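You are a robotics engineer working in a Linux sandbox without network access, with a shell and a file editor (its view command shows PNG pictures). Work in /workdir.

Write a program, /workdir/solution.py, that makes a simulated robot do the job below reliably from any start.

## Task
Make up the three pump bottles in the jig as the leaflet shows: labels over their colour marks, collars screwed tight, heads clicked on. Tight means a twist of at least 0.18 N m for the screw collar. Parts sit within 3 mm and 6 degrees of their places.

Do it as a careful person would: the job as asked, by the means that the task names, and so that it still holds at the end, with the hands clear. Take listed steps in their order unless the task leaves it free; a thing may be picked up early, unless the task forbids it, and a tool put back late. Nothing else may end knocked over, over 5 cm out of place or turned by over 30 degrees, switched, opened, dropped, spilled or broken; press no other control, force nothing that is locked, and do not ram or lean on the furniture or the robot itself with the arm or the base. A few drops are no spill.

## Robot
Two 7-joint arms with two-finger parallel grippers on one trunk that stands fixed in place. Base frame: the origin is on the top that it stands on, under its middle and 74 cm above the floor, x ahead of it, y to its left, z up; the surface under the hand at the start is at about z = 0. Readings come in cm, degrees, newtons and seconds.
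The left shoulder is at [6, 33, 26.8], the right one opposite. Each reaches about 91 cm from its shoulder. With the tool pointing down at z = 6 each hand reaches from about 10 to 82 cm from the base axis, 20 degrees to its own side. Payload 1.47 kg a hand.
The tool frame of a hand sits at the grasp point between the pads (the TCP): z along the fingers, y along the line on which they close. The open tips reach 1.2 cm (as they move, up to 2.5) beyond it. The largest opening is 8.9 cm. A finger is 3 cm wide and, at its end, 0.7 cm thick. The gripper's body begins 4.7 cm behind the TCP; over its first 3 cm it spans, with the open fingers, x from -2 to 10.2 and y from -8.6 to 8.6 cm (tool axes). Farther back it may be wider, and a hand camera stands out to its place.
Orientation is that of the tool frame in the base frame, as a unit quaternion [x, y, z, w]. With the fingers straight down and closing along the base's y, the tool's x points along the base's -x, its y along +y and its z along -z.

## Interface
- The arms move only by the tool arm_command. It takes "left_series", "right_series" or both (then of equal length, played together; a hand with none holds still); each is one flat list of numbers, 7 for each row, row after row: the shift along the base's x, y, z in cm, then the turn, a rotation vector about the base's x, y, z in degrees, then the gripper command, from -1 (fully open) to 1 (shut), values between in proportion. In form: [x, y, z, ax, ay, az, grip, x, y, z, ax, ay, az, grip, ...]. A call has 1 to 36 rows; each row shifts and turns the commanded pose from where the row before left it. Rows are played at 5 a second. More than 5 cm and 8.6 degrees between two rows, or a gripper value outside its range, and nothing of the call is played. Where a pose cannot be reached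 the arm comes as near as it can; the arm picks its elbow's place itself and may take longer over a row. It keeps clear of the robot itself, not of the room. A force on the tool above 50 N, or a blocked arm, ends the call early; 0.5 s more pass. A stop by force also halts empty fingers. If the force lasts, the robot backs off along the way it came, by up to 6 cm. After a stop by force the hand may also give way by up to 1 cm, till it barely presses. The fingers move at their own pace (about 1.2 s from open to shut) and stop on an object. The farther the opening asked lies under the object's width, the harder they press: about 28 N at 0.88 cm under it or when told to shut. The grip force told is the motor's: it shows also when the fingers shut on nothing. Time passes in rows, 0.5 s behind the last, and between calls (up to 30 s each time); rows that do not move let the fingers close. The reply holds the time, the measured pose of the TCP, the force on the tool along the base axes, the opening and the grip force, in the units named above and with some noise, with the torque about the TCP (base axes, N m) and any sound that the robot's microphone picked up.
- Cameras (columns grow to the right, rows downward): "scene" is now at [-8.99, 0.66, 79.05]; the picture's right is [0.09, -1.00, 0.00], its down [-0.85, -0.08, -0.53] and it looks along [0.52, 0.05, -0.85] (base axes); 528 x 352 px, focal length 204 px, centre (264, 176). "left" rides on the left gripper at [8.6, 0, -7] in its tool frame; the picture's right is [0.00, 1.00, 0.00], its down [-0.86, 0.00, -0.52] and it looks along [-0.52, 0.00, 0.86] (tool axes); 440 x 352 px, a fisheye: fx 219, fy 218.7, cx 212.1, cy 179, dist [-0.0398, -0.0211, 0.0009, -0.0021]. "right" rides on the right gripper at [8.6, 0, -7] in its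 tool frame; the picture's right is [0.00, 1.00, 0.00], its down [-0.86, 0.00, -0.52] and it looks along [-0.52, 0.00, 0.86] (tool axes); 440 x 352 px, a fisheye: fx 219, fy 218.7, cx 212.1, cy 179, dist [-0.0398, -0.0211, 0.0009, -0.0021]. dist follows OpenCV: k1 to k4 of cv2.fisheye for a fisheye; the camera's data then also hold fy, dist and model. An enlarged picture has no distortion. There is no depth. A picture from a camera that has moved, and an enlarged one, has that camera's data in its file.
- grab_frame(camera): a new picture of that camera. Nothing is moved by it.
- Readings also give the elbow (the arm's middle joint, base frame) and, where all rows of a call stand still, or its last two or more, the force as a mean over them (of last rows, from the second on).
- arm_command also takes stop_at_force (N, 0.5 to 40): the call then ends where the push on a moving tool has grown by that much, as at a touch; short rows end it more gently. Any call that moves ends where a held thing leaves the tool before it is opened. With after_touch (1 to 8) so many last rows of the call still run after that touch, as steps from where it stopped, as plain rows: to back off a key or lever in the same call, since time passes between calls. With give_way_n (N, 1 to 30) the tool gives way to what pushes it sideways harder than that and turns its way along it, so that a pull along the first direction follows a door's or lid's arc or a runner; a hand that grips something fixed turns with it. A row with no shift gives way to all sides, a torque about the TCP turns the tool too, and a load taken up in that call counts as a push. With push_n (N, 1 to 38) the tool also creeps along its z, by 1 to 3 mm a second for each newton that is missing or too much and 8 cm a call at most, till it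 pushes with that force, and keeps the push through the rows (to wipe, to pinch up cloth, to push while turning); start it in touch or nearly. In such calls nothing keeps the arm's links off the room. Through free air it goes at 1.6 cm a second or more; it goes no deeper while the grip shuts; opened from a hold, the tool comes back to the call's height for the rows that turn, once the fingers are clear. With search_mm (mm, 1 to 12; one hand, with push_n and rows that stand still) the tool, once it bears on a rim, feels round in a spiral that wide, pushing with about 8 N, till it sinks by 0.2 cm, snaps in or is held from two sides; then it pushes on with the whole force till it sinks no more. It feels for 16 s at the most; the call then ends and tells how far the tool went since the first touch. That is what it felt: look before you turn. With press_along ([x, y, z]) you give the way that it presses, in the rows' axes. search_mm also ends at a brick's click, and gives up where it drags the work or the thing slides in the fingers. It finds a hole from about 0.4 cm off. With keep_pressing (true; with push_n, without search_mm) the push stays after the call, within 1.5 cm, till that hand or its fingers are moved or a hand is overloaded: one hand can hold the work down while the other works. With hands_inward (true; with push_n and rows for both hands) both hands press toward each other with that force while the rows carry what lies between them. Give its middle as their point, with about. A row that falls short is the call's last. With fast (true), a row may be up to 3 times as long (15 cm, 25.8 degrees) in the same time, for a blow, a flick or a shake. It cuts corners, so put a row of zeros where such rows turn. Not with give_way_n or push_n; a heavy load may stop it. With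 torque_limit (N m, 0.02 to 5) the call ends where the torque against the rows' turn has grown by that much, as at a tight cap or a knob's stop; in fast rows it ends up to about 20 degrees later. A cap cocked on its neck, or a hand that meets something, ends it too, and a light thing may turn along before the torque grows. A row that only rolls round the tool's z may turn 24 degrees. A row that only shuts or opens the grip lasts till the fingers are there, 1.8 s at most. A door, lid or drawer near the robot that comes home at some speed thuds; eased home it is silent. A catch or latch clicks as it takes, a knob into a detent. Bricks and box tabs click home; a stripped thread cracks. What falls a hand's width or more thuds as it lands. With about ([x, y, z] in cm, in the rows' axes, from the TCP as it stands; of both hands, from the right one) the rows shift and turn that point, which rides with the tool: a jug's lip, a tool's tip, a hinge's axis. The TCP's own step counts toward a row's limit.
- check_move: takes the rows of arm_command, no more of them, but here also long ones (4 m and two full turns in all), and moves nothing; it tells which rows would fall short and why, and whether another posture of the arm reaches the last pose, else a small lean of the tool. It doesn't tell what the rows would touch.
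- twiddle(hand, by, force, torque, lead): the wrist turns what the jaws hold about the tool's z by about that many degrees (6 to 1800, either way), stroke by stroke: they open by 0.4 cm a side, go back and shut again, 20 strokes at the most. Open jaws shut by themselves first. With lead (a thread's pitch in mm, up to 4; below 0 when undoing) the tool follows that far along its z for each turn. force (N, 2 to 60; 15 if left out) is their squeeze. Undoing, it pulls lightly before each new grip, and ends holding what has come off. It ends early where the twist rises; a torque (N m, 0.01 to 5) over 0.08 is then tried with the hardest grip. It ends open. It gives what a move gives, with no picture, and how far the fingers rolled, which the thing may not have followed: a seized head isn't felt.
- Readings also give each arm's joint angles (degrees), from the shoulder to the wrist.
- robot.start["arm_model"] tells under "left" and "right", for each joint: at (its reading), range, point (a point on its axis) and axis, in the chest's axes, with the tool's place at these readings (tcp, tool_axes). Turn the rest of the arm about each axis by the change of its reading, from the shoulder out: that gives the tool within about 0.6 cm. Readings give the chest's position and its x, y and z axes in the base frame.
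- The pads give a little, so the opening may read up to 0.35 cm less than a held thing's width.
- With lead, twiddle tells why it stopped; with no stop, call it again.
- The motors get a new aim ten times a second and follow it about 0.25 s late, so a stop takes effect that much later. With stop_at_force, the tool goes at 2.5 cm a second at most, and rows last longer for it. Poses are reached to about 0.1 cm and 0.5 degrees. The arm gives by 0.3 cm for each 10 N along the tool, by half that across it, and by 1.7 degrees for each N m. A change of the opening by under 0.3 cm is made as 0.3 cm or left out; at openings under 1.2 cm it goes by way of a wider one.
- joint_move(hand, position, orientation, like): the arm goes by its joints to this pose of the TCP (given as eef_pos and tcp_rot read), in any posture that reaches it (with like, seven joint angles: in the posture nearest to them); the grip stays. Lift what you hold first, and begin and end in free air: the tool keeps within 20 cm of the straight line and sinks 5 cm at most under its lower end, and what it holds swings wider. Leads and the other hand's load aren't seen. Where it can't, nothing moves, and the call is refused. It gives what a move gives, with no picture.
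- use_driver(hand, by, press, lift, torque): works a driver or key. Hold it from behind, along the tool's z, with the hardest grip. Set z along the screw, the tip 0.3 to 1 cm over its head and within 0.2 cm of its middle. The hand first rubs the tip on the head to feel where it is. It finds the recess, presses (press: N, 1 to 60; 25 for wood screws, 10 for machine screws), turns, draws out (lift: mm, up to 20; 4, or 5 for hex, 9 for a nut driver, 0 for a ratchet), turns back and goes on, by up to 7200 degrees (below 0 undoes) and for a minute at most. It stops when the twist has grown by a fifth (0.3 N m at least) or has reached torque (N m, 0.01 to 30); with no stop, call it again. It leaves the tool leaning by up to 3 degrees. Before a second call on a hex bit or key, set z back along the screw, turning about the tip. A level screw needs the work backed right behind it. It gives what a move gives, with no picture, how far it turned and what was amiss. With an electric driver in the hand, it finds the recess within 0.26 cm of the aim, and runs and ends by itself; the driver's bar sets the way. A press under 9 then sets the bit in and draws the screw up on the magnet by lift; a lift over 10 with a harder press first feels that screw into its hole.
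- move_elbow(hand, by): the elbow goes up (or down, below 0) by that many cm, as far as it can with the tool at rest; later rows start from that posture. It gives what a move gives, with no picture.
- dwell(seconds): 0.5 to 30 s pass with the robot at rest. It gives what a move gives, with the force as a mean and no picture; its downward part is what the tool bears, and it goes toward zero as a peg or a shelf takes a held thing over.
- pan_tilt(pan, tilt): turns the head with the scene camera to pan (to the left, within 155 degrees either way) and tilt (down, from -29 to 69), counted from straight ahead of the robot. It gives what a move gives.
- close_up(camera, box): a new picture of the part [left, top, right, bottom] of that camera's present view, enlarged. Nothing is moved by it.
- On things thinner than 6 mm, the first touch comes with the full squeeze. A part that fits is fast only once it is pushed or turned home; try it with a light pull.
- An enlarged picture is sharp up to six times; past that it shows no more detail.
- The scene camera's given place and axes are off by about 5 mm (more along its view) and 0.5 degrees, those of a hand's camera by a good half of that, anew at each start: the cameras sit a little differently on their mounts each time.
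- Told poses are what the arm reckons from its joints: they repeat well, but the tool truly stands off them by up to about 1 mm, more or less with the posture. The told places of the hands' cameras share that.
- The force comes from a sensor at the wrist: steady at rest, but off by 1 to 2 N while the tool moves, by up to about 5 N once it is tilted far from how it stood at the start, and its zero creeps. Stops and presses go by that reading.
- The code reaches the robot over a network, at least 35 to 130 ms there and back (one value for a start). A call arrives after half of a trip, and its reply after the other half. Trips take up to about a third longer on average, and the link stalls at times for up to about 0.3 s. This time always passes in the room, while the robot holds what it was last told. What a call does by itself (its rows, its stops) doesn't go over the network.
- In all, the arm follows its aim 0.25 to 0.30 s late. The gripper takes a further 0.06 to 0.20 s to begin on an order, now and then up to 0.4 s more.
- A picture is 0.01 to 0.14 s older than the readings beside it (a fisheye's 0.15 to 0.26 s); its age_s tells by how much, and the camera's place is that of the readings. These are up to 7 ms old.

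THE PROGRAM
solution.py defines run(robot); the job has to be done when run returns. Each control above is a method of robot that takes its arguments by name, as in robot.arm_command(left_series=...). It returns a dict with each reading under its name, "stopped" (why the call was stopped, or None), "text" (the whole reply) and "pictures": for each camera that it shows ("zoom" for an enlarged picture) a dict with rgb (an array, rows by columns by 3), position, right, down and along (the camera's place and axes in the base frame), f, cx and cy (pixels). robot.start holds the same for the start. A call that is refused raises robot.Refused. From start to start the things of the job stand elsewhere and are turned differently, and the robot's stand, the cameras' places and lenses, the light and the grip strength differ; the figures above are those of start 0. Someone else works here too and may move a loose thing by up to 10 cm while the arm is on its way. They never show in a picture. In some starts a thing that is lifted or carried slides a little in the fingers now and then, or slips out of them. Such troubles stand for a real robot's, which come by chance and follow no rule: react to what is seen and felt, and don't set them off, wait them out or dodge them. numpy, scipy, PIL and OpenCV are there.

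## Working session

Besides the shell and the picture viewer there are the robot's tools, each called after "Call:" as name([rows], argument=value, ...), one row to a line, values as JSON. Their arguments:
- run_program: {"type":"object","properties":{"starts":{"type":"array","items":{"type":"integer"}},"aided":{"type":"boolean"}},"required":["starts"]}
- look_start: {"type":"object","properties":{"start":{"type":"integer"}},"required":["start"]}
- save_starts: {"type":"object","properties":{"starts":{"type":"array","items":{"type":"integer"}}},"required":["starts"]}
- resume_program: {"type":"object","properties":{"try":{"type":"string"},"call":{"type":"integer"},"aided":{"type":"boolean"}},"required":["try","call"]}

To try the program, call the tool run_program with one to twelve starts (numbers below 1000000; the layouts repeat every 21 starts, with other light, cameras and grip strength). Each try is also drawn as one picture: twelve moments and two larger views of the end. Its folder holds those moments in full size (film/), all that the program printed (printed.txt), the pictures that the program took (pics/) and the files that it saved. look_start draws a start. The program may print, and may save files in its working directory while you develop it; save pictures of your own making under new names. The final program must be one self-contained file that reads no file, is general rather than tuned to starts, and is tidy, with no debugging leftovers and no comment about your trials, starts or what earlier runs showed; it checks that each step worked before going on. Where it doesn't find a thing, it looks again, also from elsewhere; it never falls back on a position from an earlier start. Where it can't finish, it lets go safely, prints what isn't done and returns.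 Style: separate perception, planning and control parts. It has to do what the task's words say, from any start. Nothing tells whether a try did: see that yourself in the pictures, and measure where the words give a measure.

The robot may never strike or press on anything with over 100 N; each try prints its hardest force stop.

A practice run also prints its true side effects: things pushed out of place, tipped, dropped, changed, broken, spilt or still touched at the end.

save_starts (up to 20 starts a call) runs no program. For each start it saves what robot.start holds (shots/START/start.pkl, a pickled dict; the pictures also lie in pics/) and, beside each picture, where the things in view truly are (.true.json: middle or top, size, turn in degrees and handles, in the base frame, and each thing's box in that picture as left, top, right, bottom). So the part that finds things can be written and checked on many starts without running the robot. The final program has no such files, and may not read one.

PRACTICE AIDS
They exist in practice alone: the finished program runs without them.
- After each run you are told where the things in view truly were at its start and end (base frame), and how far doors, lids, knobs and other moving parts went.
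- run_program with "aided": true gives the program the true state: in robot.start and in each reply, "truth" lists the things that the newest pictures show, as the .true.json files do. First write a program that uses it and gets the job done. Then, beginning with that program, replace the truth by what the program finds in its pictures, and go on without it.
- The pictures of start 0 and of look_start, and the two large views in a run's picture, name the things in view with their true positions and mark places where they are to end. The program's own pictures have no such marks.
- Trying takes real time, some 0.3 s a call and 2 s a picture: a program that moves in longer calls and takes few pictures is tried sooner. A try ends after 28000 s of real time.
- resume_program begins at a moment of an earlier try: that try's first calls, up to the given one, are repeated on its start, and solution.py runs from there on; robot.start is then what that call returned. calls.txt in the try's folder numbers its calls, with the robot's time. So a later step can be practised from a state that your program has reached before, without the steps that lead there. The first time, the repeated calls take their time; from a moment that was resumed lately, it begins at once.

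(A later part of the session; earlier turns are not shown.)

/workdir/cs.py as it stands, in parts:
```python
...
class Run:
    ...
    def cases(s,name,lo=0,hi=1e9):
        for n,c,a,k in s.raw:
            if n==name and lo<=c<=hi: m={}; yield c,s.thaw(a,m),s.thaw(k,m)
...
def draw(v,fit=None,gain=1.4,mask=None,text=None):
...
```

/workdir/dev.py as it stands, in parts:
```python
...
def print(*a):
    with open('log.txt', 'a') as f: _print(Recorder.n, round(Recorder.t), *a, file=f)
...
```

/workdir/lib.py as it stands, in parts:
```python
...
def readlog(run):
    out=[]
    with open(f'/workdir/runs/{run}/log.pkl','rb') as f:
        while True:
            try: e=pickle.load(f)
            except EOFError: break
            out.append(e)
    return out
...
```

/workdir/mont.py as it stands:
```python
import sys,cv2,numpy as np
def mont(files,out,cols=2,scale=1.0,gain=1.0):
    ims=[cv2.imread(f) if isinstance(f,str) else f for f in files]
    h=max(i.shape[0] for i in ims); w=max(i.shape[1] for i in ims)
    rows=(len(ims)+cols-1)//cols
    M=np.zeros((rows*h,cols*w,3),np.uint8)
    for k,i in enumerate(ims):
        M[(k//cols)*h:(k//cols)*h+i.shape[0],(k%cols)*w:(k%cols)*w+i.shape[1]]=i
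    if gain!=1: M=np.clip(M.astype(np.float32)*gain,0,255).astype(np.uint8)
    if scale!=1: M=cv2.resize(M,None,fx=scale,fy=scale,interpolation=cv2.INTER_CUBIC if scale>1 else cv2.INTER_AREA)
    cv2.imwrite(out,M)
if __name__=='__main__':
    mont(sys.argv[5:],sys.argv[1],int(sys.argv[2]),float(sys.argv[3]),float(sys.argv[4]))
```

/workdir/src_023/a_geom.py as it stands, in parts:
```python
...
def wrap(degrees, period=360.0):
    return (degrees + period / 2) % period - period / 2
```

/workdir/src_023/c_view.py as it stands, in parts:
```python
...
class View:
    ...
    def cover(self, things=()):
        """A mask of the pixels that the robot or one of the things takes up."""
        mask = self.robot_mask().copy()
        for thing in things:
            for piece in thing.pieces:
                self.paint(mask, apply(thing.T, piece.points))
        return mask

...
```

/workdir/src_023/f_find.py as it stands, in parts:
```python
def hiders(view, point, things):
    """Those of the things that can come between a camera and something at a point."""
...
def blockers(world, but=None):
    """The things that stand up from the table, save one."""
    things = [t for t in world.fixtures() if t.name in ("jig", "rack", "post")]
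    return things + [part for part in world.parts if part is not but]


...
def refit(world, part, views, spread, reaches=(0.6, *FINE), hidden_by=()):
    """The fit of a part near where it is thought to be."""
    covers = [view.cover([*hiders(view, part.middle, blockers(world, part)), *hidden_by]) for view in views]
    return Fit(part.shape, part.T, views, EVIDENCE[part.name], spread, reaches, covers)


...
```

```bash
cd /workdir && for s in 4 8 13 18 19 2 3 5 7 10 21; do echo "== $s"; grep -E "plan head|aim collar|fit head|pressed|retighten" runs/023_start$s/log.txt | awk '{ if ($3=="plan") printf "\n%s plan t%s %s p%s %s:", $1, $(NF-8), $(NF-7), $(NF-1), $NF; else if ($3=="aim") {s=$0; sub(/.*aim collar /,"",s); sub(/\] \[.*/,"]",s); printf " aim %s", s} else if ($3=="fit") {s=$0; sub(/^[^]]*\] /,"",s); split(s,a," "); printf " %s:%s", a[1], a[2]} else if ($3=="pressed") printf " P(%s,%s)", $4,$5; else {s=$0; sub(/.*retighten /,"",s); split(s,a," "); printf " R%s%s", a[1], (s ~ /torque/ ? "t":"-")} }' | grep -v "stage:$" | cut -c1-420; echo; done
```

```text
== 4

683 plan t180 right p90 mount: aim 0.54 [ 0.1   0.03 -0.  ] 3:0.41 8:0.22 14:0.15 P(-0.02,1)
751 plan t0 right p0 mount: aim 0.92 [ 0.01 -0.03  0.  ] 3:0.54 8:0.24 14:0.16 P(-0.02,1)
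812 plan t0 left p0 mount: aim 0.73 [ 0.03  0.04 -0.  ] 3:0.46 8:0.33 14:0.03 P(-0.01,1) R3.4t R2.6t R4.8t R3.4t R4.0t R3.9t R4.1t R3.9t R4.9t R4.2t R3.4t

== 8

638 plan t180 right p103 mount: aim 0.62 [-0.05 -0.03  0.  ] 3:0.3 8:0.03 P(-0.01,1)
704 plan t0 right p0 mount: aim 0.87 [ 0.04 -0.06  0.  ] 3:0.51 8:0.29 14:0.27 20:0.27 P(-0.03,1)
765 plan t0 right p0 mount: aim 0.69 [-0.02  0.01  0.  ] 3:0.47 8:0.1 P(-0.03,1) R1.3t R5.0t R2.6t R4.9t R3.6t R4.7t

== 13

666 plan t180 right p90 mount: aim 0.54 [ 0.1  -0.09 -0.  ] 3:0.8 8:0.8 3:0.81 8:0.8 3:0.82 8:0.81 3:0.56 8:0.37 14:0.35 20:0.32 P(0.02,1)
767 plan t0 right p0 mount: aim 0.86 [-0.02 -0.02  0.01] 3:0.56 8:0.4 14:0.07 P(-0.01,1)
826 plan t0 right p0 mount: aim 0.78 [-0.05 -0.04  0.  ] 3:0.37 8:0.04 P(0.01,1) R4.7t R9.4t R12.1t R6.2t R9.7t R11.7t R6.3t R9.4t R7.7t R6.6t R7.4t R6.7t R7.2t R7.0t R7.5t R7.9t R8.9t

== 18

951 plan t90 right p90 mount: aim 0.35 [-0.26 -0.17 -0.  ] 3:0.72 8:0.73 3:0.72 8:0.34 14:0.08 P(-0.03,1)
1034 plan t0 right p0 mount: aim 0.83 [0.05 0.04 0.  ] 3:0.5 8:0.42 14:0.06 P(0.04,1)
1091 plan t0 left p0 mount:
1138 plan t26 left p0 mount: aim 0.58 [-0.04  0.01 -0.  ] 3:0.49 8:0.38 14:0.05 P(0.1,1) R2.5t R9.7t R2.4t R4.5t R10.3t R2.4t R11.0t R11.2t

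== 19

675 plan t180 left p103 mount: aim 0.62 [-0.3  -0.06 -0.  ] 3:0.54 8:-0.0 P(0.12,1)
730 plan t0 right p0 mount: aim 0.69 [-0.02  0.02  0.  ] 3:0.35 8:0.16 P(-0.0,1)
788 plan t0 right p0 mount: aim 0.9 [-0.11 -0.12  0.  ] 3:0.38 8:0.03 P(-0.03,1)

== 2

690 plan t0 left p0 mount: aim 0.71 [ 0.04  0.04 -0.  ] 3:0.48 8:0.25 14:0.08 P(-0.03,1)
757 plan t0 right p0 mount: aim 0.68 [-0.04 -0.05  0.  ] 3:0.57 8:0.48 14:0.12 P(-0.04,1)
810 plan t0 right p0 mount:

== 3

620 plan t0 right p0 mount: aim 0.85 [-0.04  0.09  0.  ] 3:0.46 8:0.09 P(0.17,1)
678 plan t0 left p0 mount: aim 0.65 [-0.04  0.01 -0.  ] 3:0.34 8:0.09 P(0.08,1)
747 plan t0 left p0 mount: aim 0.66 [ 0.02 -0.04 -0.  ] 3:0.36 8:0.17 P(0.03,1) R3.2t R2.4t R2.3t R4.3t

== 5

835 plan t0 right p0 mount: aim 0.76 [ 0.03 -0.01 -0.  ] 3:0.57 8:0.5 14:0.15 P(0.02,1)
891 plan t0 right p0 mount: aim 0.88 [ 0.03 -0.02  0.  ] 3:0.6 8:0.38 14:0.08 P(-0.01,1)
947 plan t0 right p0 mount: aim 0.74 [-0.02 -0.15  0.  ] 3:0.62 8:0.5 14:0.13 P(-0.0,1) R10.8t R8.1t R2.5t R3.0t R3.8t R4.4t R3.5t R3.3t

== 7

539 plan t0 left p0 mount: aim 0.79 [ 0.05  0.02 -0.  ] 3:0.56 8:0.41 14:0.25 20:0.27 P(-0.0,1)
605 plan t0 right p0 mount: aim 0.7 [ 0.08 -0.04 -0.  ] 3:0.47 8:0.12 P(0.08,1)
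658 plan t0 right p0 mount: aim 0.86 [0.05 0.01 0.  ] 3:0.41 8:0.21 14:-0.04 P(-0.05,1) R4.5t R2.4t R3.6t R5.6t R5.0t R5.6t R6.1t R5.6t R4.7t R5.7t R6.0t R5.8t R5.4t R5.6t R5.8t R5.6t

== 10

560 plan t0 left p0 mount: aim 0.69 [-0.05 -0.05 -0.  ] 3:0.62 8:0.41 14:0.24 20:0.24 P(-0.03,1)
625 plan t0 right p0 mount: aim 0.79 [-0.03 -0.07  0.  ] 3:0.51 8:0.16 P(-0.0,1)
684 plan t0 right p0 mount: aim 0.7 [-0.02 -0.08 -0.  ] 3:0.53 8:0.45 14:0.09 P(-0.01,1) R3.2t R2.2t R17.3t R5.4t R4.6t R5.4t R4.3t R5.7t R4.2t R5.4t R4.1t R5.3t R3.5t R3.8t R3.7t R3.5t R4.0t R3.0t R3.3t R3.5t

== 21

634 plan t0 right p0 mount: aim 0.66 [-0.02  0.04 -0.  ] 3:0.35 8:0.02 P(-0.02,1)
697 plan t0 right p0 mount: aim 0.6 [ 0.06  0.04 -0.  ] 3:0.41 8:0.29 14:0.13 P(-0.04,1)
754 plan t0 left p0 mount: aim 0.88 [0.   0.09 0.  ] 3:0.44 8:0.36 14:-0.07 P(0.04,1) R2.6t R2.9t R9.6t R3.9t
```

```bash
cd /workdir && awk '$1>=700 && $1<=960' runs/023_start7/log.txt | grep -E "inspect|retighten|pressed" | cut -c1-110 | sed 's/stopped in row/row/; s/(right hand).*torque/T/' ; cat > t37.py <<'E'
from lib import *
run,lo,hi,y=sys.argv[1],int(sys.argv[2]),int(sys.argv[3]),float(sys.argv[4])
log=[e for e in readlog(run) if e[0]!='note']; last=None
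for n in range(lo,min(hi,len(log))):
    name,kw,r=log[n]
    if not isinstance(r,dict): continue
    s={t['name'].split()[-1]:t['yaw'] for t in r.get('truth') or [] if abs(t['centre'][1]-y)<1.3 and t['centre'][2]>7}
    h=kw.get('hand') or ('left' if 'left_series' in kw else 'right')
    if s and s!=last and len(s)>=3:
        rows=np.array(kw.get(h+'_series',[0]*7)).reshape(-1,7)
        print(n,name[:6],h[0],rows[:,:6].sum(0).round(1),r.get(h+'_grip_width'),r.get(h+'_wrist_torque'),s); last=s
E
python3 t37.py 023_start7 560 1452 -15.5 | head -70
```

```text
705 1206 pressed -0.05 1
720 1222 inspect head 0 0.76 [ 0.06 -0.09 -0.03] 0.7 -0.9
720 1222 inspect head 2 0.82 [-0.07 -0.04  0.09] 0.2 -0.2
720 1222 inspect head 1 0.83 [ 0.05  0.01 -0.06] 0.5 -0.9
733 1243 retighten 4.5 row 7 (left hand): the torque grew by the amount asked; the commanded pose i
746 1259 retighten 2.4 row 5 (left hand): the torque grew by the amount asked; the commanded pose i
762 1280 retighten 3.6 row 6 (left hand): the torque grew by the amount asked; the commanded pose i
782 1304 inspect head 0 0.77 [-0.22 -0.11 -0.03] 0.6 -2.9
782 1304 inspect head 2 0.76 [-0.22 -0.07  0.09] 0.8 -1.2
782 1304 inspect head 1 0.79 [-0.19 -0.2  -0.07] 0.7 -2.9
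808 1342 inspect head 0 0.81 [-0.16 -0.05 -0.03] 0.8 -0.0
827 1369 retighten 5.6 row 8 (left hand): the torque grew by the amount asked; the commanded pose i
838 1385 inspect head 0 0.8 [-0.04 -0.12 -0.02] 0.7 -2.9
862 1414 inspect head 0 0.81 [-0.05 -0.11 -0.02] 0.6 -0.5
879 1437 retighten 5.0 row 7 (left hand): the torque grew by the amount asked; the commanded pose i
890 1453 inspect head 0 0.81 [-0.02 -0.08 -0.03] 0.6 -3.2
914 1481 inspect head 0 0.78 [ 0.02 -0.08 -0.05] 0.9 0.1
929 1504 retighten 5.6 row 8 (left hand): the torque grew by the amount asked; the commanded pose i
940 1520 inspect head 0 0.81 [-0.05 -0.06 -0.06] 0.8 -3.2
960 1544 inspect head 0 0.78 [-0.09 -0.04 -0.03] 0.9 0.4
560 close_ r [0 0 0 0 0 0] None None {'bottle': -90.0, 'insert': -112.0, 'collar': -151.0, 'head': -30.0, 'leaflet': -92.0}
561 joint_ l [0 0 0 0 0 0] 2.56 [0.01, 0.01, -0.02] {'bottle': -90.0, 'insert': -112.0, 'collar': -151.0, 'leaflet': -92.0}
597 joint_ l [0 0 0 0 0 0] 0.0 [-0.04, 0.05, 0.0] {'bottle': -90.0, 'insert': -112.0, 'collar': -151.0}
624 joint_ r [0 0 0 0 0 0] 2.56 [0.06, 0.03, 0.01] {'bottle': -90.0, 'insert': -112.0, 'collar': -151.0, 'leaflet': -92.0}
673 joint_ r [0 0 0 0 0 0] 2.56 [0.03, 0.03, 0.01] {'bottle': -90.0, 'insert': -112.0, 'collar': -151.0, 'head': -90.0, 'leaflet': -92.0}
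678 arm_co r [-0.   0.1 -3.1 -0.1 -0.  -0.1] 2.56 [0.02, 0.02, 0.0] {'bottle': -90.0, 'insert': -112.0, 'collar': -151.0, 'head': -91.0, 'leaflet': -92.0}
682 arm_co r [ 0.   0.  -1.9  0.1  0.5  0.4] 2.56 [0.04, 0.03, 0.0] {'bottle': -90.0, 'insert': -111.0, 'collar': -150.0, 'head': -90.0, 'leaflet': -92.0}
683 dwell r [0 0 0 0 0 0] 2.56 [0.01, 0.02, 0.0] {'bottle': -90.0, 'insert': -111.0, 'collar': -151.0, 'head': -90.0, 'leaflet': -92.0}
701 arm_co r [ 0.  -0.  -0.4  0.   0.   0. ] 0.0 [0.03, 0.1, 0.01] {'bottle': -90.0, 'insert': -111.0, 'collar': -150.0, 'head': -90.0, 'leaflet': -92.0}
702 arm_co r [-0.1 -0.1 -0.4  0.   0.   0. ] 0.0 [0.01, 0.09, 0.02] {'bottle': -90.0, 'insert': -111.0, 'collar': -151.0, 'head': -91.0, 'leaflet': -92.0}
703 arm_co r [-0.1 -0.1 -0.4  0.   0.   0. ] 0.0 [0.02, 0.09, 0.01] {'bottle': -90.0, 'insert': -111.0, 'collar': -151.0, 'head': -90.0, 'leaflet': -92.0}
704 arm_co r [-0.   0.  -0.4  0.   0.   0. ] 0.0 [-0.02, 0.14, -0.06] {'bottle': -90.0, 'insert': -111.0, 'collar': -150.0, 'head': -91.0, 'leaflet': -92.0}
705 arm_co r [0.  0.  1.9 0.  0.  0. ] 0.0 [0.02, 0.04, 0.0] {'bottle': -90.0, 'insert': -111.0, 'collar': -151.0, 'head': -91.0, 'leaflet': -92.0}
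722 joint_ r [0 0 0 0 0 0] 0.0 [-0.03, 0.03, 0.0] {'bottle': -90.0, 'insert': -111.0, 'collar': -151.0, 'head': -91.0}
724 joint_ l [0 0 0 0 0 0] 0.0 [-0.03, 0.04, 0.0] {'bottle': -90.0, 'insert': -111.0, 'collar': -151.0, 'head': -91.0, 'leaflet': -92.0}
746 arm_co l [  0.   0.   0.   0.   0. -36.] 3.17 [-0.02, 0.01, 0.07] {'bottle': -92.0, 'insert': -114.0, 'collar': -153.0, 'head': -93.0, 'leaflet': -92.0}
747 arm_co l [0. 0. 0. 0. 0. 0.] 4.61 [-0.04, 0.03, 0.01] {'bottle': -92.0, 'insert': -113.0, 'collar': -152.0, 'head': -93.0, 'leaflet': -92.0}
767 joint_ l [0 0 0 0 0 0] 4.61 [0.03, 0.03, 0.02] {'bottle': -92.0, 'insert': -113.0, 'collar': -152.0, 'head': -93.0}
769 joint_ r [0 0 0 0 0 0] 0.0 [0.02, 0.02, 0.0] {'bottle': -92.0, 'insert': -113.0, 'collar': -152.0, 'head': -93.0, 'leaflet': -92.0}
784 joint_ r [0 0 0 0 0 0] 0.0 [-0.02, 0.03, 0.0] {'bottle': -92.0, 'insert': -113.0, 'collar': -152.0, 'head': -93.0}
786 joint_ l [0 0 0 0 0 0] 4.61 [-0.02, 0.01, 0.0] {'bottle': -92.0, 'insert': -113.0, 'collar': -152.0, 'head': -93.0, 'leaflet': -92.0}
800 joint_ l [0 0 0 0 0 0] 3.97 [-0.02, 0.02, 0.01] {'bottle': -92.0, 'insert': -113.0, 'collar': -152.0, 'head': -93.0}
802 joint_ r [0 0 0 0 0 0] 0.0 [0.03, 0.01, 0.0] {'bottle': -92.0, 'insert': -113.0, 'collar': -152.0, 'head': -93.0, 'leaflet': -92.0}
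812 joint_ r [0 0 0 0 0 0] 0.0 [0.04, 0.03, 0.01] {'bottle': -92.0, 'insert': -113.0, 'collar': -152.0, 'head': -93.0}
814 joint_ l [0 0 0 0 0 0] 3.97 [-0.03, 0.0, 0.0] {'bottle': -92.0, 'insert': -113.0, 'collar': -152.0, 'head': -93.0, 'leaflet': -92.0}
830 joint_ l [0 0 0 0 0 0] 4.61 [-0.03, 0.06, 0.01] {'bottle': -92.0, 'insert': -113.0, 'collar': -152.0, 'head': -93.0}
832 joint_ r [0 0 0 0 0 0] 0.0 [0.03, 0.05, 0.0] {'bottle': -92.0, 'insert': -113.0, 'collar': -152.0, 'head': -93.0, 'leaflet': -92.0}
866 joint_ r [0 0 0 0 0 0] 3.97 [0.01, 0.02, 0.02] {'bottle': -92.0, 'insert': -113.0, 'collar': -152.0, 'head': -93.0}
868 joint_ l [0 0 0 0 0 0] 4.61 [-0.04, -0.01, -0.01] {'bottle': -92.0, 'insert': -113.0, 'collar': -152.0, 'head': -93.0, 'leaflet': -92.0}
882 joint_ l [0 0 0 0 0 0] 4.61 [-0.03, 0.01, -0.01] {'bottle': -92.0, 'insert': -113.0, 'collar': -152.0, 'head': -93.0}
884 joint_ r [0 0 0 0 0 0] 3.97 [0.05, 0.01, 0.02] {'bottle': -92.0, 'insert': -113.0, 'collar': -152.0, 'head': -93.0, 'leaflet': -92.0}
918 joint_ r [0 0 0 0 0 0] 3.97 [0.02, 0.02, 0.01] {'bottle': -92.0, 'insert': -113.0, 'collar': -152.0, 'head': -93.0}
920 joint_ l [0 0 0 0 0 0] 4.61 [0.01, 0.04, -0.01] {'bottle': -92.0, 'insert': -113.0, 'collar': -152.0, 'head': -93.0, 'leaflet': -92.0}
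932 joint_ l [0 0 0 0 0 0] 4.61 [0.01, 0.03, 0.01] {'bottle': -92.0, 'insert': -113.0, 'collar': -152.0, 'head': -93.0}
934 joint_ r [0 0 0 0 0 0] 3.97 [0.02, 0.02, 0.01] {'bottle': -92.0, 'insert': -113.0, 'collar': -152.0, 'head': -93.0, 'leaflet': -92.0}
964 joint_ r [0 0 0 0 0 0] 3.97 [0.03, 0.04, 0.02] {'bottle': -92.0, 'insert': -113.0, 'collar': -152.0, 'head': -93.0}
966 joint_ l [0 0 0 0 0 0] 4.61 [0.01, 0.02, -0.02] {'bottle': -92.0, 'insert': -113.0, 'collar': -152.0, 'head': -93.0, 'leaflet': -92.0}
982 joint_ l [0 0 0 0 0 0] 4.61 [0.05, 0.06, 0.01] {'bottle': -92.0, 'insert': -113.0, 'collar': -152.0, 'head': -93.0}
984 joint_ r [0 0 0 0 0 0] 3.97 [0.01, 0.02, 0.01] {'bottle': -92.0, 'insert': -113.0, 'collar': -152.0, 'head': -93.0, 'leaflet': -92.0}
1018 joint_ r [0 0 0 0 0 0] 3.97 [-0.02, -0.01, 0.01] {'bottle': -92.0, 'insert': -113.0, 'collar': -152.0, 'head': -93.0}
1020 joint_ l [0 0 0 0 0 0] 4.61 [0.01, 0.04, -0.01] {'bottle': -92.0, 'insert': -113.0, 'collar': -152.0, 'head': -93.0, 'leaflet': -92.0}
1036 joint_ l [0 0 0 0 0 0] 4.61 [0.01, 0.03, 0.0] {'bottle': -92.0, 'insert': -113.0, 'collar': -152.0, 'head': -93.0}
1038 joint_ r [0 0 0 0 0 0] 3.97 [0.01, 0.03, 0.01] {'bottle': -92.0, 'insert': -113.0, 'collar': -152.0, 'head': -93.0, 'leaflet': -92.0}
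1070 joint_ r [0 0 0 0 0 0] 3.97 [-0.02, 0.0, 0.01] {'bottle': -92.0, 'insert': -113.0, 'collar': -152.0, 'head': -93.0}
1072 joint_ l [0 0 0 0 0 0] 4.61 [-0.01, 0.0, -0.01] {'bottle': -92.0, 'insert': -113.0, 'collar': -152.0, 'head': -93.0, 'leaflet': -92.0}
1084 joint_ l [0 0 0 0 0 0] 4.61 [0.02, 0.06, 0.0] {'bottle': -92.0, 'insert': -113.0, 'collar': -152.0, 'head': -93.0}
1086 joint_ r [0 0 0 0 0 0] 3.97 [0.02, 0.01, 0.01] {'bottle': -92.0, 'insert': -113.0, 'collar': -152.0, 'head': -93.0, 'leaflet': -92.0}
1120 joint_ r [0 0 0 0 0 0] 3.97 [-0.03, -0.07, 0.02] {'bottle': -92.0, 'insert': -113.0, 'collar': -152.0, 'head': -93.0}
1122 joint_ l [0 0 0 0 0 0] 4.61 [0.0, 0.04, -0.02] {'bottle': -92.0, 'insert': -113.0, 'collar': -152.0, 'head': -93.0, 'leaflet': -92.0}
1138 joint_ l [0 0 0 0 0 0] 4.61 [0.01, 0.04, 0.0] {'bottle': -92.0, 'insert': -113.0, 'collar': -152.0, 'head': -93.0}
1140 joint_ r [0 0 0 0 0 0] 3.97 [0.03, 0.01, 0.03] {'bottle': -92.0, 'insert': -113.0, 'collar': -152.0, 'head': -93.0, 'leaflet': -92.0}
1170 joint_ r [0 0 0 0 0 0] 3.97 [0.03, 0.01, 0.02] {'bottle': -92.0, 'insert': -113.0, 'collar': -152.0, 'head': -93.0}
1172 joint_ l [0 0 0 0 0 0] 4.61 [0.0, 0.04, 0.0] {'bottle': -92.0, 'insert': -113.0, 'collar': -152.0, 'head': -93.0, 'leaflet': -92.0}
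1186 joint_ l [0 0 0 0 0 0] 4.61 [0.0, 0.05, 0.0] {'bottle': -92.0, 'insert': -113.0, 'collar': -152.0, 'head': -93.0}
1188 joint_ r [0 0 0 0 0 0] 3.97 [0.0, -0.01, 0.03] {'bottle': -92.0, 'insert': -113.0, 'collar': -152.0, 'head': -93.0, 'leaflet': -92.0}
1222 joint_ r [0 0 0 0 0 0] 3.97 [0.01, -0.03, 0.02] {'bottle': -92.0, 'insert': -113.0, 'collar': -152.0, 'head': -93.0}
1224 joint_ l [0 0 0 0 0 0] 4.61 [-0.03, 0.04, -0.01] {'bottle': -92.0, 'insert': -113.0, 'collar': -152.0, 'head': -93.0, 'leaflet': -92.0}
1240 joint_ l [0 0 0 0 0 0] 4.61 [0.02, 0.03, 0.0] {'bottle': -92.0, 'insert': -113.0, 'collar': -152.0, 'head': -93.0}
1242 joint_ r [0 0 0 0 0 0] 3.97 [0.01, 0.0, 0.02] {'bottle': -92.0, 'insert': -113.0, 'collar': -152.0, 'head': -93.0, 'leaflet': -92.0}
1272 joint_ r [0 0 0 0 0 0] 3.97 [-0.01, -0.01, 0.02] {'bottle': -92.0, 'insert': -113.0, 'collar': -152.0, 'head': -93.0}
1274 joint_ l [0 0 0 0 0 0] 4.61 [-0.02, 0.03, -0.02] {'bottle': -92.0, 'insert': -113.0, 'collar': -152.0, 'head': -93.0, 'leaflet': -92.0}
1287 joint_ l [0 0 0 0 0 0] 4.61 [0.01, 0.07, -0.01] {'bottle': -92.0, 'insert': -113.0, 'collar': -152.0, 'head': -93.0}
1289 joint_ r [0 0 0 0 0 0] 3.97 [0.0, 0.02, 0.02] {'bottle': -92.0, 'insert': -113.0, 'collar': -152.0, 'head': -93.0, 'leaflet': -92.0}
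1323 joint_ r [0 0 0 0 0 0] 3.97 [-0.02, 0.0, 0.01] {'bottle': -92.0, 'insert': -113.0, 'collar': -152.0, 'head': -93.0}
1325 joint_ l [0 0 0 0 0 0] 4.61 [0.01, 0.03, -0.01] {'bottle': -92.0, 'insert': -113.0, 'collar': -152.0, 'head': -93.0, 'leaflet': -92.0}
1339 joint_ l [0 0 0 0 0 0] 4.61 [-0.01, 0.07, -0.01] {'bottle': -92.0, 'insert': -113.0, 'collar': -152.0, 'head': -93.0}
1341 joint_ r [0 0 0 0 0 0] 3.97 [0.01, 0.0, 0.03] {'bottle': -92.0, 'insert': -113.0, 'collar': -152.0, 'head': -93.0, 'leaflet': -92.0}
1375 joint_ r [0 0 0 0 0 0] 3.97 [0.0, 0.03, 0.01] {'bottle': -92.0, 'insert': -113.0, 'collar': -152.0, 'head': -93.0}
1377 joint_ l [0 0 0 0 0 0] 4.61 [0.01, 0.06, 0.0] {'bottle': -92.0, 'insert': -113.0, 'collar': -152.0, 'head': -93.0, 'leaflet': -92.0}
1389 joint_ l [0 0 0 0 0 0] 4.61 [-0.01, 0.12, 0.0] {'bottle': -92.0, 'insert': -113.0, 'collar': -152.0, 'head': -93.0}
```

```bash
cd /workdir && cat > t37.py <<'E'
from lib import *
run,lo,hi,y=sys.argv[1],int(sys.argv[2]),int(sys.argv[3]),float(sys.argv[4])
log=[e for e in readlog(run) if e[0]!='note']; last=None
for n in range(lo,min(hi,len(log))):
    name,kw,r=log[n]
    if not isinstance(r,dict): continue
    s={t['name'].split()[-1]:t['yaw'] for t in r.get('truth') or [] if abs(t['centre'][1]-y)<1.3 and 7<t['centre'][2]<17.5 and 'leaf' not in t['name']}
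    if 'collar' not in s or 'bottle' not in s: continue
    s=(s['bottle'],s['collar']-s['bottle'],s.get('head',0)-s['bottle'])
    h=kw.get('hand') or ('left' if 'left_series' in kw else 'right')
    if last is None or abs(s[1]-last[1])>1 or abs(s[0]-last[0])>1:
        rows=np.array(kw.get(h+'_series',[0]*7)).reshape(-1,7)
        print(n,name[:6],h[0],rows[:,:6].sum(0).round(1),r.get(h+'_grip_width'),r.get(h+'_wrist_torque'),s); last=s
E
for y in 13 4.5 -4; do echo y $y; python3 t37.py 023_start18 590 1500 $y; done; grep -E "retighten|torque" runs/023_start18/log.txt | cut -c1-60
```

```text
y 13
875 arm_co l [ 0.   0.  -5.3 -0.2 -0.1  0.1] 3.16 [0.03, 0.09, 0.03] (-90.0, 243.0, 90.0)
893 twiddl l [0 0 0 0 0 0] 4.76 [0.01, 0.08, 0.02] (-92.0, 247.0, 92.0)
894 twiddl l [0 0 0 0 0 0] 4.8 [-0.01, 0.06, 0.01] (-90.0, 44.0, 90.0)
1219 arm_co r [  0.   0.   0.   0.   0. -36.] 3.16 [0.17, 0.05, 0.05] (-92.0, 44.0, -1.0)
1291 arm_co l [ 0.  -0.  -0.   0.   0.   1.9] 2.61 [0.0, 0.04, 0.03] (-89.0, 45.0, -1.0)
1323 arm_co r [  0.   0.   0.   0.   0. -36.] 3.16 [0.19, 0.04, 0.06] (-92.0, 44.0, -1.0)
1380 arm_co l [ 0.  -0.1  0.   0.   0.3  1.6] 2.61 [0.05, 0.06, 0.02] (-90.0, 45.0, -1.0)
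1408 arm_co r [  0.   0.   0.   0.   0. -36.] 3.16 [0.15, 0.06, 0.14] (-92.0, 44.0, -1.0)
y 4.5
590 arm_co l [ 0.   0.  -4.6  0.1  0.2  0.3] 4.64 [-0.08, 0.0, 0.0] (-90.0, 73.0, 90.0)
601 twiddl l [0 0 0 0 0 0] 4.76 [-0.04, 0.03, 0.01] (-92.0, 75.0, 92.0)
602 twiddl l [0 0 0 0 0 0] 4.76 [-0.02, 0.02, 0.02] (-91.0, 242.0, 91.0)
1277 arm_co l [ 0.   0.  -0.1  0.1 -0.2  2.1] 2.61 [0.05, 0.04, 0.0] (-89.0, 242.0, -1.0)
1336 arm_co r [  0.   0.   0.   0.   0. -36.] 3.04 [0.17, 0.05, 0.13] (-92.0, 242.0, -2.0)
1362 arm_co l [-0.1 -0.   0.  -0.  -0.1  1.7] 2.61 [-0.02, 0.04, 0.03] (-89.0, 242.0, -1.0)
1421 arm_co r [  0.   0.   0.   0.   0. -36.] 3.04 [0.13, 0.04, 0.02] (-92.0, 242.0, -1.0)
1448 arm_co l [-0.   0.   0.   0.2 -0.   1.9] 2.61 [-0.03, 0.07, 0.05] (-90.0, 242.0, -1.0)
1471 arm_co r [  0.   0.   0.   0.   0. -36.] 3.04 [0.11, 0.07, 0.05] (-92.0, 242.0, -1.0)
y -4
805 arm_co r [-0.  -0.  -5.3  0.1  0.  -0. ] 3.2 [0.15, 0.06, 0.01] (-91.0, 173.0, 91.0)
834 twiddl r [0 0 0 0 0 0] 4.8 [0.16, 0.08, 0.01] (-92.0, 178.0, 92.0)
835 twiddl r [0 0 0 0 0 0] 4.8 [0.14, -0.02, 0.02] (-89.0, -20.0, 89.0)
1245 arm_co r [  0.   0.   0.   0.   0. -36.] 3.2 [0.19, 0.01, 0.07] (-92.0, -20.0, 1.0)
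602 863    ## twiddle the twist at the wrist rose to the tor
835 1286    ## twiddle the twist at the wrist rose to the to
894 1452    ## twiddle the twist at the wrist rose to the to
1219 1930    ## arm_command stopped in row 5 (right hand): t
1219 1930 retighten 2.5 stopped in row 5 (right hand): the t
1232 1948    ## arm_command stopped in row 12 (right hand): 
1232 1948 retighten 9.7 stopped in row 12 (right hand): the 
1245 1964    ## arm_command stopped in row 5 (right hand): t
1245 1964 retighten 2.4 stopped in row 5 (right hand): the t
1323 2064    ## arm_command stopped in row 7 (right hand): t
1323 2064 retighten 4.5 stopped in row 7 (right hand): the t
1336 2084    ## arm_command stopped in row 13 (right hand): 
1336 2084 retighten 10.3 stopped in row 13 (right hand): the
1408 2174    ## arm_command stopped in row 5 (right hand): t
1408 2174 retighten 2.4 stopped in row 5 (right hand): the t
1421 2192    ## arm_command stopped in row 14 (right hand): 
1421 2192 retighten 11.0 stopped in row 14 (right hand): the
1471 2262    ## arm_command stopped in row 14 (right hand): 
1471 2262 retighten 11.2 stopped in row 14 (right hand): the
```

```bash
cd /workdir && cat > t38.py <<'E'
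# collar angle relative to its bottle: changes after the last twiddle; end state
from lib import *
import glob,os
for run in sorted(glob.glob('runs/'+sys.argv[1])):
    run=os.path.basename(run); log=[e for e in readlog(run) if e[0]!='note']
    tight={}; out=[]
    for n,(name,kw,r) in enumerate(log):
        if not isinstance(r,dict) or not r.get('truth'): continue
        T=r['truth']
        for b in [t for t in T if 'refill' in t['name'] and abs(t['centre'][2]-7.7)<.2]:
            c=[t for t in T if 'collar' in t['name'] and math.dist(t['centre'][:2],b['centre'][:2])<.5]
            if not c: continue
            a=wrap(c[0]['yaw']-b['yaw']); key=b['name'][:5]
            if name=='twiddle' and math.dist(r[kw['hand']+'_eef_pos'][:2],b['centre'][:2])<1:
                tight[key]=a if 'torque' in (r['stopped'] or '') else None
            elif tight.get(key) is not None and abs(wrap(a-tight[key]))>2: out.append((n,name[:5],key,round(wrap(a-tight[key])))); tight[key]=a
    print(run,out)
E
python3 t38.py '023*'; python3 t38.py '017*'
```

```text
023_start10 [(586, 'arm_c', 'blue ', 29), (794, 'arm_c', 'blue ', -16)]
023_start13 []
023_start15 []
023_start18 []
023_start19 [(814, 'arm_c', 'green', 3)]
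023_start2 []
023_start21 [(722, 'arm_c', 'blue ', 12)]
023_start3 []
023_start4 []
023_start5 []
023_start7 []
023_start8 []
017_start20 []
017_start22 []
017_start23 []
017_start24 [(613, 'arm_c', 'green', 4), (681, 'arm_c', 'green', 4), (756, 'arm_c', 'green', 49)]
017_start25 []
017_start26 []
017_start29 []
017_start33 [(564, 'arm_c', 'blue ', 12)]
017_start34 []
017_start39 []
017_start40 []
017_start9 [(718, 'arm_c', 'pink ', 3)]
```

```bash
cd /workdir && cat > t39.py <<'E'
from lib import *
run,y=sys.argv[1],float(sys.argv[2]); 
log=[e for e in readlog(run) if e[0]!='note']
for a in sys.argv[3:]:
  lo,hi=map(int,a.split('-'))
  for n in range(lo,hi+1):
    name,kw,r=log[n]
    if not isinstance(r,dict) or 'time' not in r: continue
    s={t['name'].split()[-1][:3]:(t['yaw'],t['tilt'],t['centre'][2]) for t in r.get('truth') or [] if abs(t['centre'][1]-y)<1.3 and 7<t['centre'][2]<18.5 and 'leaf' not in t['name']}
    h=kw.get('hand') or ('left' if 'left_series' in kw else 'right' if 'right_series' in kw else h)
    rows=np.array(kw.get(h+'_series',[0]*7)).reshape(-1,7)
    print(n,name[:6],h[0],rows[:,[2,5]].sum(0).round(1),kw.get('stop_at_force'),r.get(h+'_grip_width'),r[h+'_force'][2],r[h+'_wrist_torque'][2],s,r.get('heard') or '')
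E
grep -nE "twiddle|retighten|fit head|pressed" runs/023_start10/log.txt | cut -c1-90 | head -32; python3 t39.py 023_start10 -4 583-590 790-796; echo; python3 t39.py 023_start21 -4 719-726;  grep -E "retighten" runs/023_start21/log.txt | cut -c1-60
```

```text
78:432 655    twiddle ['fingers rolled: 720.0', 'strokes: 6'] [39.08, 13.03, 14.76]
79:433 682    ## twiddle the twist at the wrist rose to the torque asked for None
80:433 682    twiddle ['fingers rolled: 173.0', 'strokes: 4'] [39.04, 12.98, 14.6]
91:487 809    twiddle ['fingers rolled: 720.0', 'strokes: 6'] [39.02, 4.51, 14.68]
92:488 836    ## twiddle the twist at the wrist rose to the torque asked for None
93:488 836    twiddle ['fingers rolled: 192.0', 'strokes: 4'] [38.99, 4.51, 14.5]
104:540 961    twiddle ['fingers rolled: 720.0', 'strokes: 6'] [38.98, -4.01, 14.67]
105:541 988    ## twiddle the twist at the wrist rose to the torque asked for None
106:541 988    twiddle ['fingers rolled: 196.0', 'strokes: 4'] [39.08, -3.86, 14.52]
115:587 1049 fit head [ 0.05 -0.01] 3 0.62 [-0.1 -0.1 -0.5]
116:589 1052 fit head [ 0.08 -0.02] 8 0.41 [-0.2 -0.1 -0.3]
117:591 1055 fit head [0.06 0.  ] 14 0.24 [-0.2 -0.3 -0.7]
118:593 1058 fit head [0.02 0.02] 20 0.24 [-0.1 -0.3 -1. ]
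130:614 1093 pressed -0.03 1
136:653 1146 fit head [-0.03 -0.02] 3 0.51 [-0.5  0.3  0.4]
137:655 1148 fit head [ 0.03 -0.  ] 8 0.16 [-0.5  0.2  0.6]
145:673 1173 pressed -0.0 1
151:714 1231 fit head [0.05 0.08] 3 0.53 [-0.7  0.1  0.7]
152:716 1234 fit head [-0.01  0.03] 8 0.45 [-0.4  0.1  1.5]
153:718 1237 fit head [-0.01  0.01] 14 0.09 [-0.6  0.3  0.8]
162:737 1265 pressed -0.01 1
169:764 1298 retighten 3.2 stopped in row 6 (left hand): the torque grew by the amount ask
173:779 1316 retighten 2.2 stopped in row 5 (left hand): the torque grew by the amount ask
177:794 1338 retighten 17.3 stopped in row 19 (left hand): the torque grew by the amount a
190:863 1424 retighten 5.4 stopped in row 7 (right hand): the torque grew by the amount as
194:880 1443 retighten 4.6 stopped in row 7 (right hand): the torque grew by the amount as
206:948 1530 retighten 5.4 stopped in row 8 (right hand): the torque grew by the amount as
210:961 1546 retighten 4.3 stopped in row 7 (right hand): the torque grew by the amount as
222:1030 1638 retighten 5.7 stopped in row 8 (right hand): the torque grew by the amount a
226:1047 1658 retighten 4.2 stopped in row 7 (right hand): the torque grew by the amount a
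238:1123 1752 retighten 5.4 stopped in row 8 (right hand): the torque grew by the amount a
242:1136 1768 retighten 4.1 stopped in row 6 (right hand): the torque grew by the amount a
583 arm_co l [ 0.  -0.1] None 2.56 -0.9 -0.02 {'bot': (-90.0, 0, 7.7), 'ins': (-129.0, 0, 10.5), 'col': (-120.0, 0, 12.7)} 
584 arm_co l [-3.2 -0.1] None 2.56 -0.8 -0.01 {'bot': (-90.0, 0, 7.7), 'ins': (-129.0, 0, 10.5), 'col': (-120.0, 0, 12.7)} 
585 dwell l [0 0] None 2.56 -0.6 -0.01 {'bot': (-90.0, 0, 7.7), 'ins': (-129.0, 0, 10.5), 'col': (-120.0, 0, 12.7)} 
586 arm_co l [-1.8  0.3] 3 2.56 -0.5 -0.01 {'bot': (-90.0, 0, 7.7), 'ins': (-125.0, 0, 10.5), 'col': (-91.0, 0, 12.7), 'hea': (-90.0, 1, 17.8)} 
587 dwell l [0 0] None 2.56 -0.5 -0.01 {'bot': (-90.0, 0, 7.7), 'ins': (-125.0, 0, 10.5), 'col': (-91.0, 0, 12.7), 'hea': (-90.0, 1, 17.8)} 
588 arm_co l [-1.4 -0.1] 8 2.56 -0.3 -0.01 {'bot': (-90.0, 0, 7.7), 'ins': (-125.0, 0, 10.5), 'col': (-91.0, 0, 12.7), 'hea': (-90.0, 1, 17.6)} 
589 dwell l [0 0] None 2.56 -0.3 -0.01 {'bot': (-90.0, 0, 7.7), 'ins': (-125.0, 0, 10.5), 'col': (-91.0, 0, 12.7), 'hea': (-90.0, 1, 17.6)} 
590 arm_co l [-1.5 -0.1] 14 2.56 0.0 -0.01 {'bot': (-89.0, 0, 7.7), 'ins': (-125.0, 0, 10.5), 'col': (-91.0, 0, 12.7), 'hea': (-90.0, 1, 17.4)} 
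790 dwell l [0 0] None 4.6 -0.7 -0.01 {'bot': (-90.0, 0, 7.7), 'ins': (-118.0, 0, 10.5), 'col': (-92.0, 0, 12.7), 'hea': (-91.0, 0, 16.8)} 
791 arm_co l [-2.   0.1] 5 4.6 -0.5 -0.01 {'bot': (-90.0, 0, 7.7), 'ins': (-118.0, 0, 10.5), 'col': (-92.0, 0, 12.7), 'hea': (-91.0, 0, 16.8)} 
792 dwell l [0 0] None 4.6 -0.6 -0.02 {'bot': (-90.0, 0, 7.7), 'ins': (-118.0, 0, 10.5), 'col': (-92.0, 0, 12.7), 'hea': (-91.0, 0, 16.8)} 
793 arm_co l [0. 0.] None 3.08 -0.8 -0.01 {'bot': (-90.0, 0, 7.7), 'ins': (-118.0, 0, 10.5), 'col': (-92.0, 0, 12.7), 'hea': (-91.0, 0, 16.8)} 
794 arm_co l [  0. -36.] None 3.08 -0.3 0.07 {'bot': (-92.0, 0, 7.7), 'ins': (-121.0, 0, 10.5), 'col': (-109.0, 0, 12.7), 'hea': (-93.0, 0, 16.8)} 
795 arm_co l [0. 0.] None 4.6 -0.5 -0.02 {'bot': (-92.0, 0, 7.7), 'ins': (-121.0, 0, 10.5), 'col': (-109.0, 0, 12.7), 'hea': (-93.0, 0, 16.7)} 
796 arm_co l [7. 0.] None 4.6 -0.6 -0.02 {'bot': (-92.0, 0, 7.7), 'ins': (-121.0, 0, 10.5), 'col': (-109.0, 0, 12.7), 'hea': (-93.0, 0, 16.7)} 

844 1415 retighten 2.6 stopped in row 5 (right hand): the to
857 1431 retighten 2.9 stopped in row 5 (right hand): the to
870 1448 retighten 9.6 stopped in row 11 (right hand): the t
923 1518 retighten 3.9 stopped in row 7 (right hand): the toTraceback (most recent call last):
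  File "/workdir/t39.py", line 10, in <module>
    h=kw.get('hand') or ('left' if 'left_series' in kw else 'right' if 'right_series' in kw else h)
                                                                                                 ^
NameError: name 'h' is not defined. Did you mean: 'hi'?
```

```bash
cd /workdir && cat > t40.py <<'E'
# total turn of each collar from placing to tight, and later changes
from lib import *
import glob,os
for run in sorted(r for p in sys.argv[1:] for r in glob.glob('runs/'+p)):
    run=os.path.basename(run); log=[e for e in readlog(run) if e[0]!='note']
    hist=collections.defaultdict(list)
    for n,(name,kw,r) in enumerate(log):
        if not isinstance(r,dict) or not r.get('truth'): continue
        T=r['truth']
        for b in [t for t in T if 'refill' in t['name'] and abs(t['centre'][2]-7.7)<.2]:
            c=[t for t in T if 'collar' in t['name'] and math.dist(t['centre'][:2],b['centre'][:2])<.5 and t['centre'][2]<13.6]
            if c:
                tw=name=='twiddle' and math.dist(r[kw['hand']+'_eef_pos'][:2],b['centre'][:2])<1
                hist[b['name'][:5]].append((n,tw,c[0]['yaw']-b['yaw'],r))
    s=run[:3]+run[9:]
    for k,h in hist.items():
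        tw=[i for i,e in enumerate(h) if e[1]]
        if not tw: continue
        a0=h[tw[0]-1][2]; a1=h[tw[-1]][2]; later=np.array([wrap(e[2]-a1) for e in h[tw[-1]:]])
        s+=' | %3d %+3d %+3d'%((a0-a1)%360,later.max(),later[-1])
    print(s)
E
python3 t40.py '017*' '023*'; sed -i 's/^log=/h="left"; log=/' t39.py;  python3 t39.py 023_start21 -4 719-726; python3 - <<'E'
from lib import *
log=[e for e in readlog('023_start10') if e[0]!='note']
print(log[541][2]['text'])
E
```

```text
01720 | 199  +0  +0 | 198  +0  +0 | 196  +1  +0
01722 | 192  +1  +1 | 195  +0  +0 | 195  +0  +0
01723 | 192  +0  +0 | 199  +0  +0 | 196  +0  +0
01724 | 188  +0  +0 | 192  +0  +0 | 189 +57 +57
01725 | 197  +0  +0 | 190  +0  +0 | 195  +0  +0
01726 | 198  +1  +1 | 194  +1  +1 | 197  +0  -1
01729 | 198  +1  +1 | 197  +0  +0 | 197  +0  +0
01733 | 203  +1  +1 | 195 +13 +13 | 195  +1  +0
01734 | 198  +0  +0 | 194  +0  +0 | 203  +0  +0
01739 | 201  +1  +1 | 191  +0  +0 | 187  +0  +0
01740 | 190  +0  +0 | 196  +0  +0 | 203  +0  +0
0179 | 195  +3  +3 | 196  +1  +1 | 199  +0  +0
02310 | 193  +1  +0 | 196  +1  +0 | 199 +29 +13
02313 | 195  +1  +0 | 190  +1  -1 | 198  +1  +0
02315
02318 | 191  +1  +0 | 194  +0  +0 | 199  +1  +1
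02319 | 195  +4  +4 | 198  +0  +0 | 195  +0  +0
0232 | 190  +1  +1 | 198  +0  +0 | 194  +0  +0
02321 | 191  +0  +0 | 194  +1  +0 | 196 +13 +11
0233 | 192  +0  +0 | 190  +0  +0 | 193  +1  +1
0234 | 199  +1  +0 | 189  +0  -1 | 195  +0  -1
0235 | 194  +1  +1 | 195  +0  +0 | 194  +0  +0
0237 | 195  +1  +0 | 200  +1  +1 | 200  +1  +1
0238 | 198  +0  -1 | 199  +1  +0 | 193  +1  +0
719 dwell l [0 0] None 4.0 -0.4 -0.05 {'bot': (-90.0, 0, 7.7), 'ins': (-132.0, 0, 10.5), 'col': (143.0, 0, 12.7)} 
720 arm_co r [-0.  0.] None 2.56 0.4 0.0 {'bot': (-90.0, 0, 7.7), 'ins': (-132.0, 0, 10.5), 'col': (143.0, 0, 12.7)} 
721 dwell r [0 0] None 2.56 0.5 0.0 {'bot': (-90.0, 0, 7.7), 'ins': (-132.0, 0, 10.5), 'col': (143.0, 0, 12.7)} 
722 arm_co r [-1.8 -0.1] 3 2.56 0.6 0.0 {'bot': (-90.0, 1, 7.7), 'ins': (-126.0, 1, 10.5), 'hea': (-88.0, 1, 17.7), 'col': (155.0, 1, 12.7)} 
723 dwell r [0 0] None 2.56 0.5 0.0 {'bot': (-90.0, 1, 7.7), 'ins': (-125.0, 1, 10.5), 'hea': (-88.0, 1, 17.7), 'col': (155.0, 1, 12.7)} 
724 arm_co r [-1.2  0. ] 8 2.56 0.1 0.0 {'bot': (-90.0, 1, 7.9), 'ins': (-126.0, 1, 10.7), 'hea': (-88.0, 1, 17.6), 'col': (155.0, 1, 12.9)} 
725 dwell r [0 0] None 2.56 0.1 0.0 {'bot': (-90.0, 0, 7.9), 'ins': (-125.0, 0, 10.7), 'hea': (-88.0, 1, 17.6), 'col': (155.0, 0, 12.9)} 
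726 arm_co r [-1.4  0. ] 14 2.56 0.7 0.01 {'bot': (-90.0, 1, 7.7), 'ins': (-125.0, 1, 10.5), 'hea': (-88.0, 1, 17.5), 'col': (155.0, 1, 12.7)} 
time: 988.5
left_eef_pos: [30.53, 41.85, 32.81]
left_tcp_rot: [0.98, 0.174, 0.096, -0.015]
left_force: [-0.1, 0.0, -0.7]
left_mean force: [-0.33, 0.04, -0.58]
left_wrist_torque: [0.02, -0.02, -0.01]
left_grip_width: 4.6
left_grasp_force: 0.1
left_joint angles: [-11.1, -54.1, -5.3, 144.6, -5.3, 78.2, 6.1]
left_elbow: [-14.4, 29.52, 48.21]
right_eef_pos: [39.08, -3.86, 14.52]
right_tcp_rot: [0.763, 0.647, -0.008, 0.002]
right_force: [-0.2, 0.3, 0.7]
right_mean force: [-0.34, 0.3, 0.63]
right_wrist_torque: [-0.01, -0.03, -0.03]
right_grip_width: 4.8
right_grasp_force: 0.1
right_joint angles: [20.9, 1.5, 20.7, 129.6, -1.0, 49.9, -38.4]
right_elbow: [10.59, -29.22, 56.02]
chest position: [0.0, -0.0, 26.82]
chest axes: [[1.0, 0.0, 0.0], [0.0, 1.0, 0.0], [0.0, 0.0, 1.0]]
head pan, tilt: [2.0, 59.5]
fingers rolled: 196.0
strokes: 4
stopped: the twist at the wrist rose to the torque asked for
```

```bash
cd /workdir && awk '$1>=625 && $1<=800' runs/023_start5/log.txt | cut -c1-150 | grep -v "  press"; python3 - <<'E'
from cs import *
R=Run('023_start5'); ims=[]
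for c,a,k in R.cases('refit',640,790):
    if k.get('hidden_by') and c in (649,716) or k.get('hidden_by') and c>770:
        f=refit(*a,**k); v=a[2][0]; ims.append(draw(v,f,text='%d %.2f'%(c,f.score),mask=v.cover([*hiders(v,a[1].middle,blockers(a[0],a[1])),*k['hidden_by']])))
mont(ims[:3],'v/a.png',3)
E
```

```text
629 987 locate collar (0.71, array([0.64, 0.77]), array([ 16.02, -41.49,   1.51]), 22)
629 987 plan collar [ 16.36 -41.54   0.67] 22 right cost 5.4 w 3.1 pitch 55 mount
634 1004 confirm collar 0.81 [0.01 0.05 0.  ] 0.9 [ 16.38 -41.48   0.68]
639 1011 grip collar 3.12 3.11
649 1024 aim insert 0.0 [0. 0. 0.] [ 34.1  -28.99  13.2 ]
649 1024 Setback: the insert is not to be seen in its place.
655 1028 aim insert 0.0 [0. 0. 0.] [ 34.1  -28.99  13.2 ]
655 1028 Setback: the insert is not to be seen in its place.
661 1032 aim insert 0.0 [0. 0. 0.] [ 34.1  -28.99  13.2 ]
661 1032 Setback: the insert is not to be seen in its place.
673 1052 set down 0.036899414027764976
688 1074 inspect insert 2 0.72 [ 0.08  0.11 -0.02] 0.7 136.6
696 1085 locate collar (0.73, array([0.66, 0.79]), array([ 16.02, -41.58,   1.54]), 22)
696 1085 plan collar [ 16.36 -41.62   0.7 ] 22 right cost 5.0 w 3.1 pitch 55 mount
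701 1102 confirm collar 0.8 [ 0.03  0.07 -0.  ] 0.9 [ 16.38 -41.55   0.7 ]
706 1109 grip collar 3.12 3.08
716 1123 aim insert 0.0 [0. 0. 0.] [ 34.13 -28.98  13.07]
716 1123 Setback: the insert is not to be seen in its place.
722 1127 aim insert 0.0 [0. 0. 0.] [ 34.13 -28.98  13.07]
722 1127 Setback: the insert is not to be seen in its place.
728 1131 aim insert 0.0 [0. 0. 0.] [ 34.13 -28.98  13.07]
728 1131 Setback: the insert is not to be seen in its place.
740 1150 set down 0.11056676561034884
755 1174 inspect insert 2 0.63 [0.06 0.1  0.03] 0.6 136.6
763 1185 locate collar (0.65, array([0.52, 0.78]), array([ 16.1 , -41.53,   1.46]), 21)
763 1185 plan collar [ 16.41 -41.52   0.61] 21 right cost 4.3 w 3.1 pitch 55 mount
769 1206 confirm collar 0.65 [-0.16 -0.07  0.06] 0.3 [ 16.25 -41.59   0.67]
774 1213 grip collar 3.12 3.04
777 1216 in hand collar [ 0.16 -0.01  0.18] 9.146532982026203
782 1220 aim insert 0.72 [-0.09 -0.13  0.  ] [ 34.02 -29.11  13.12]
791 1232 fit collar [0.09 0.07] 3 0.41 [-0.7 -2.5  0.8]
793 1234 fit collar [0.04 0.  ] 8 0.4 [-0.5 -1.7 -0.1]
```

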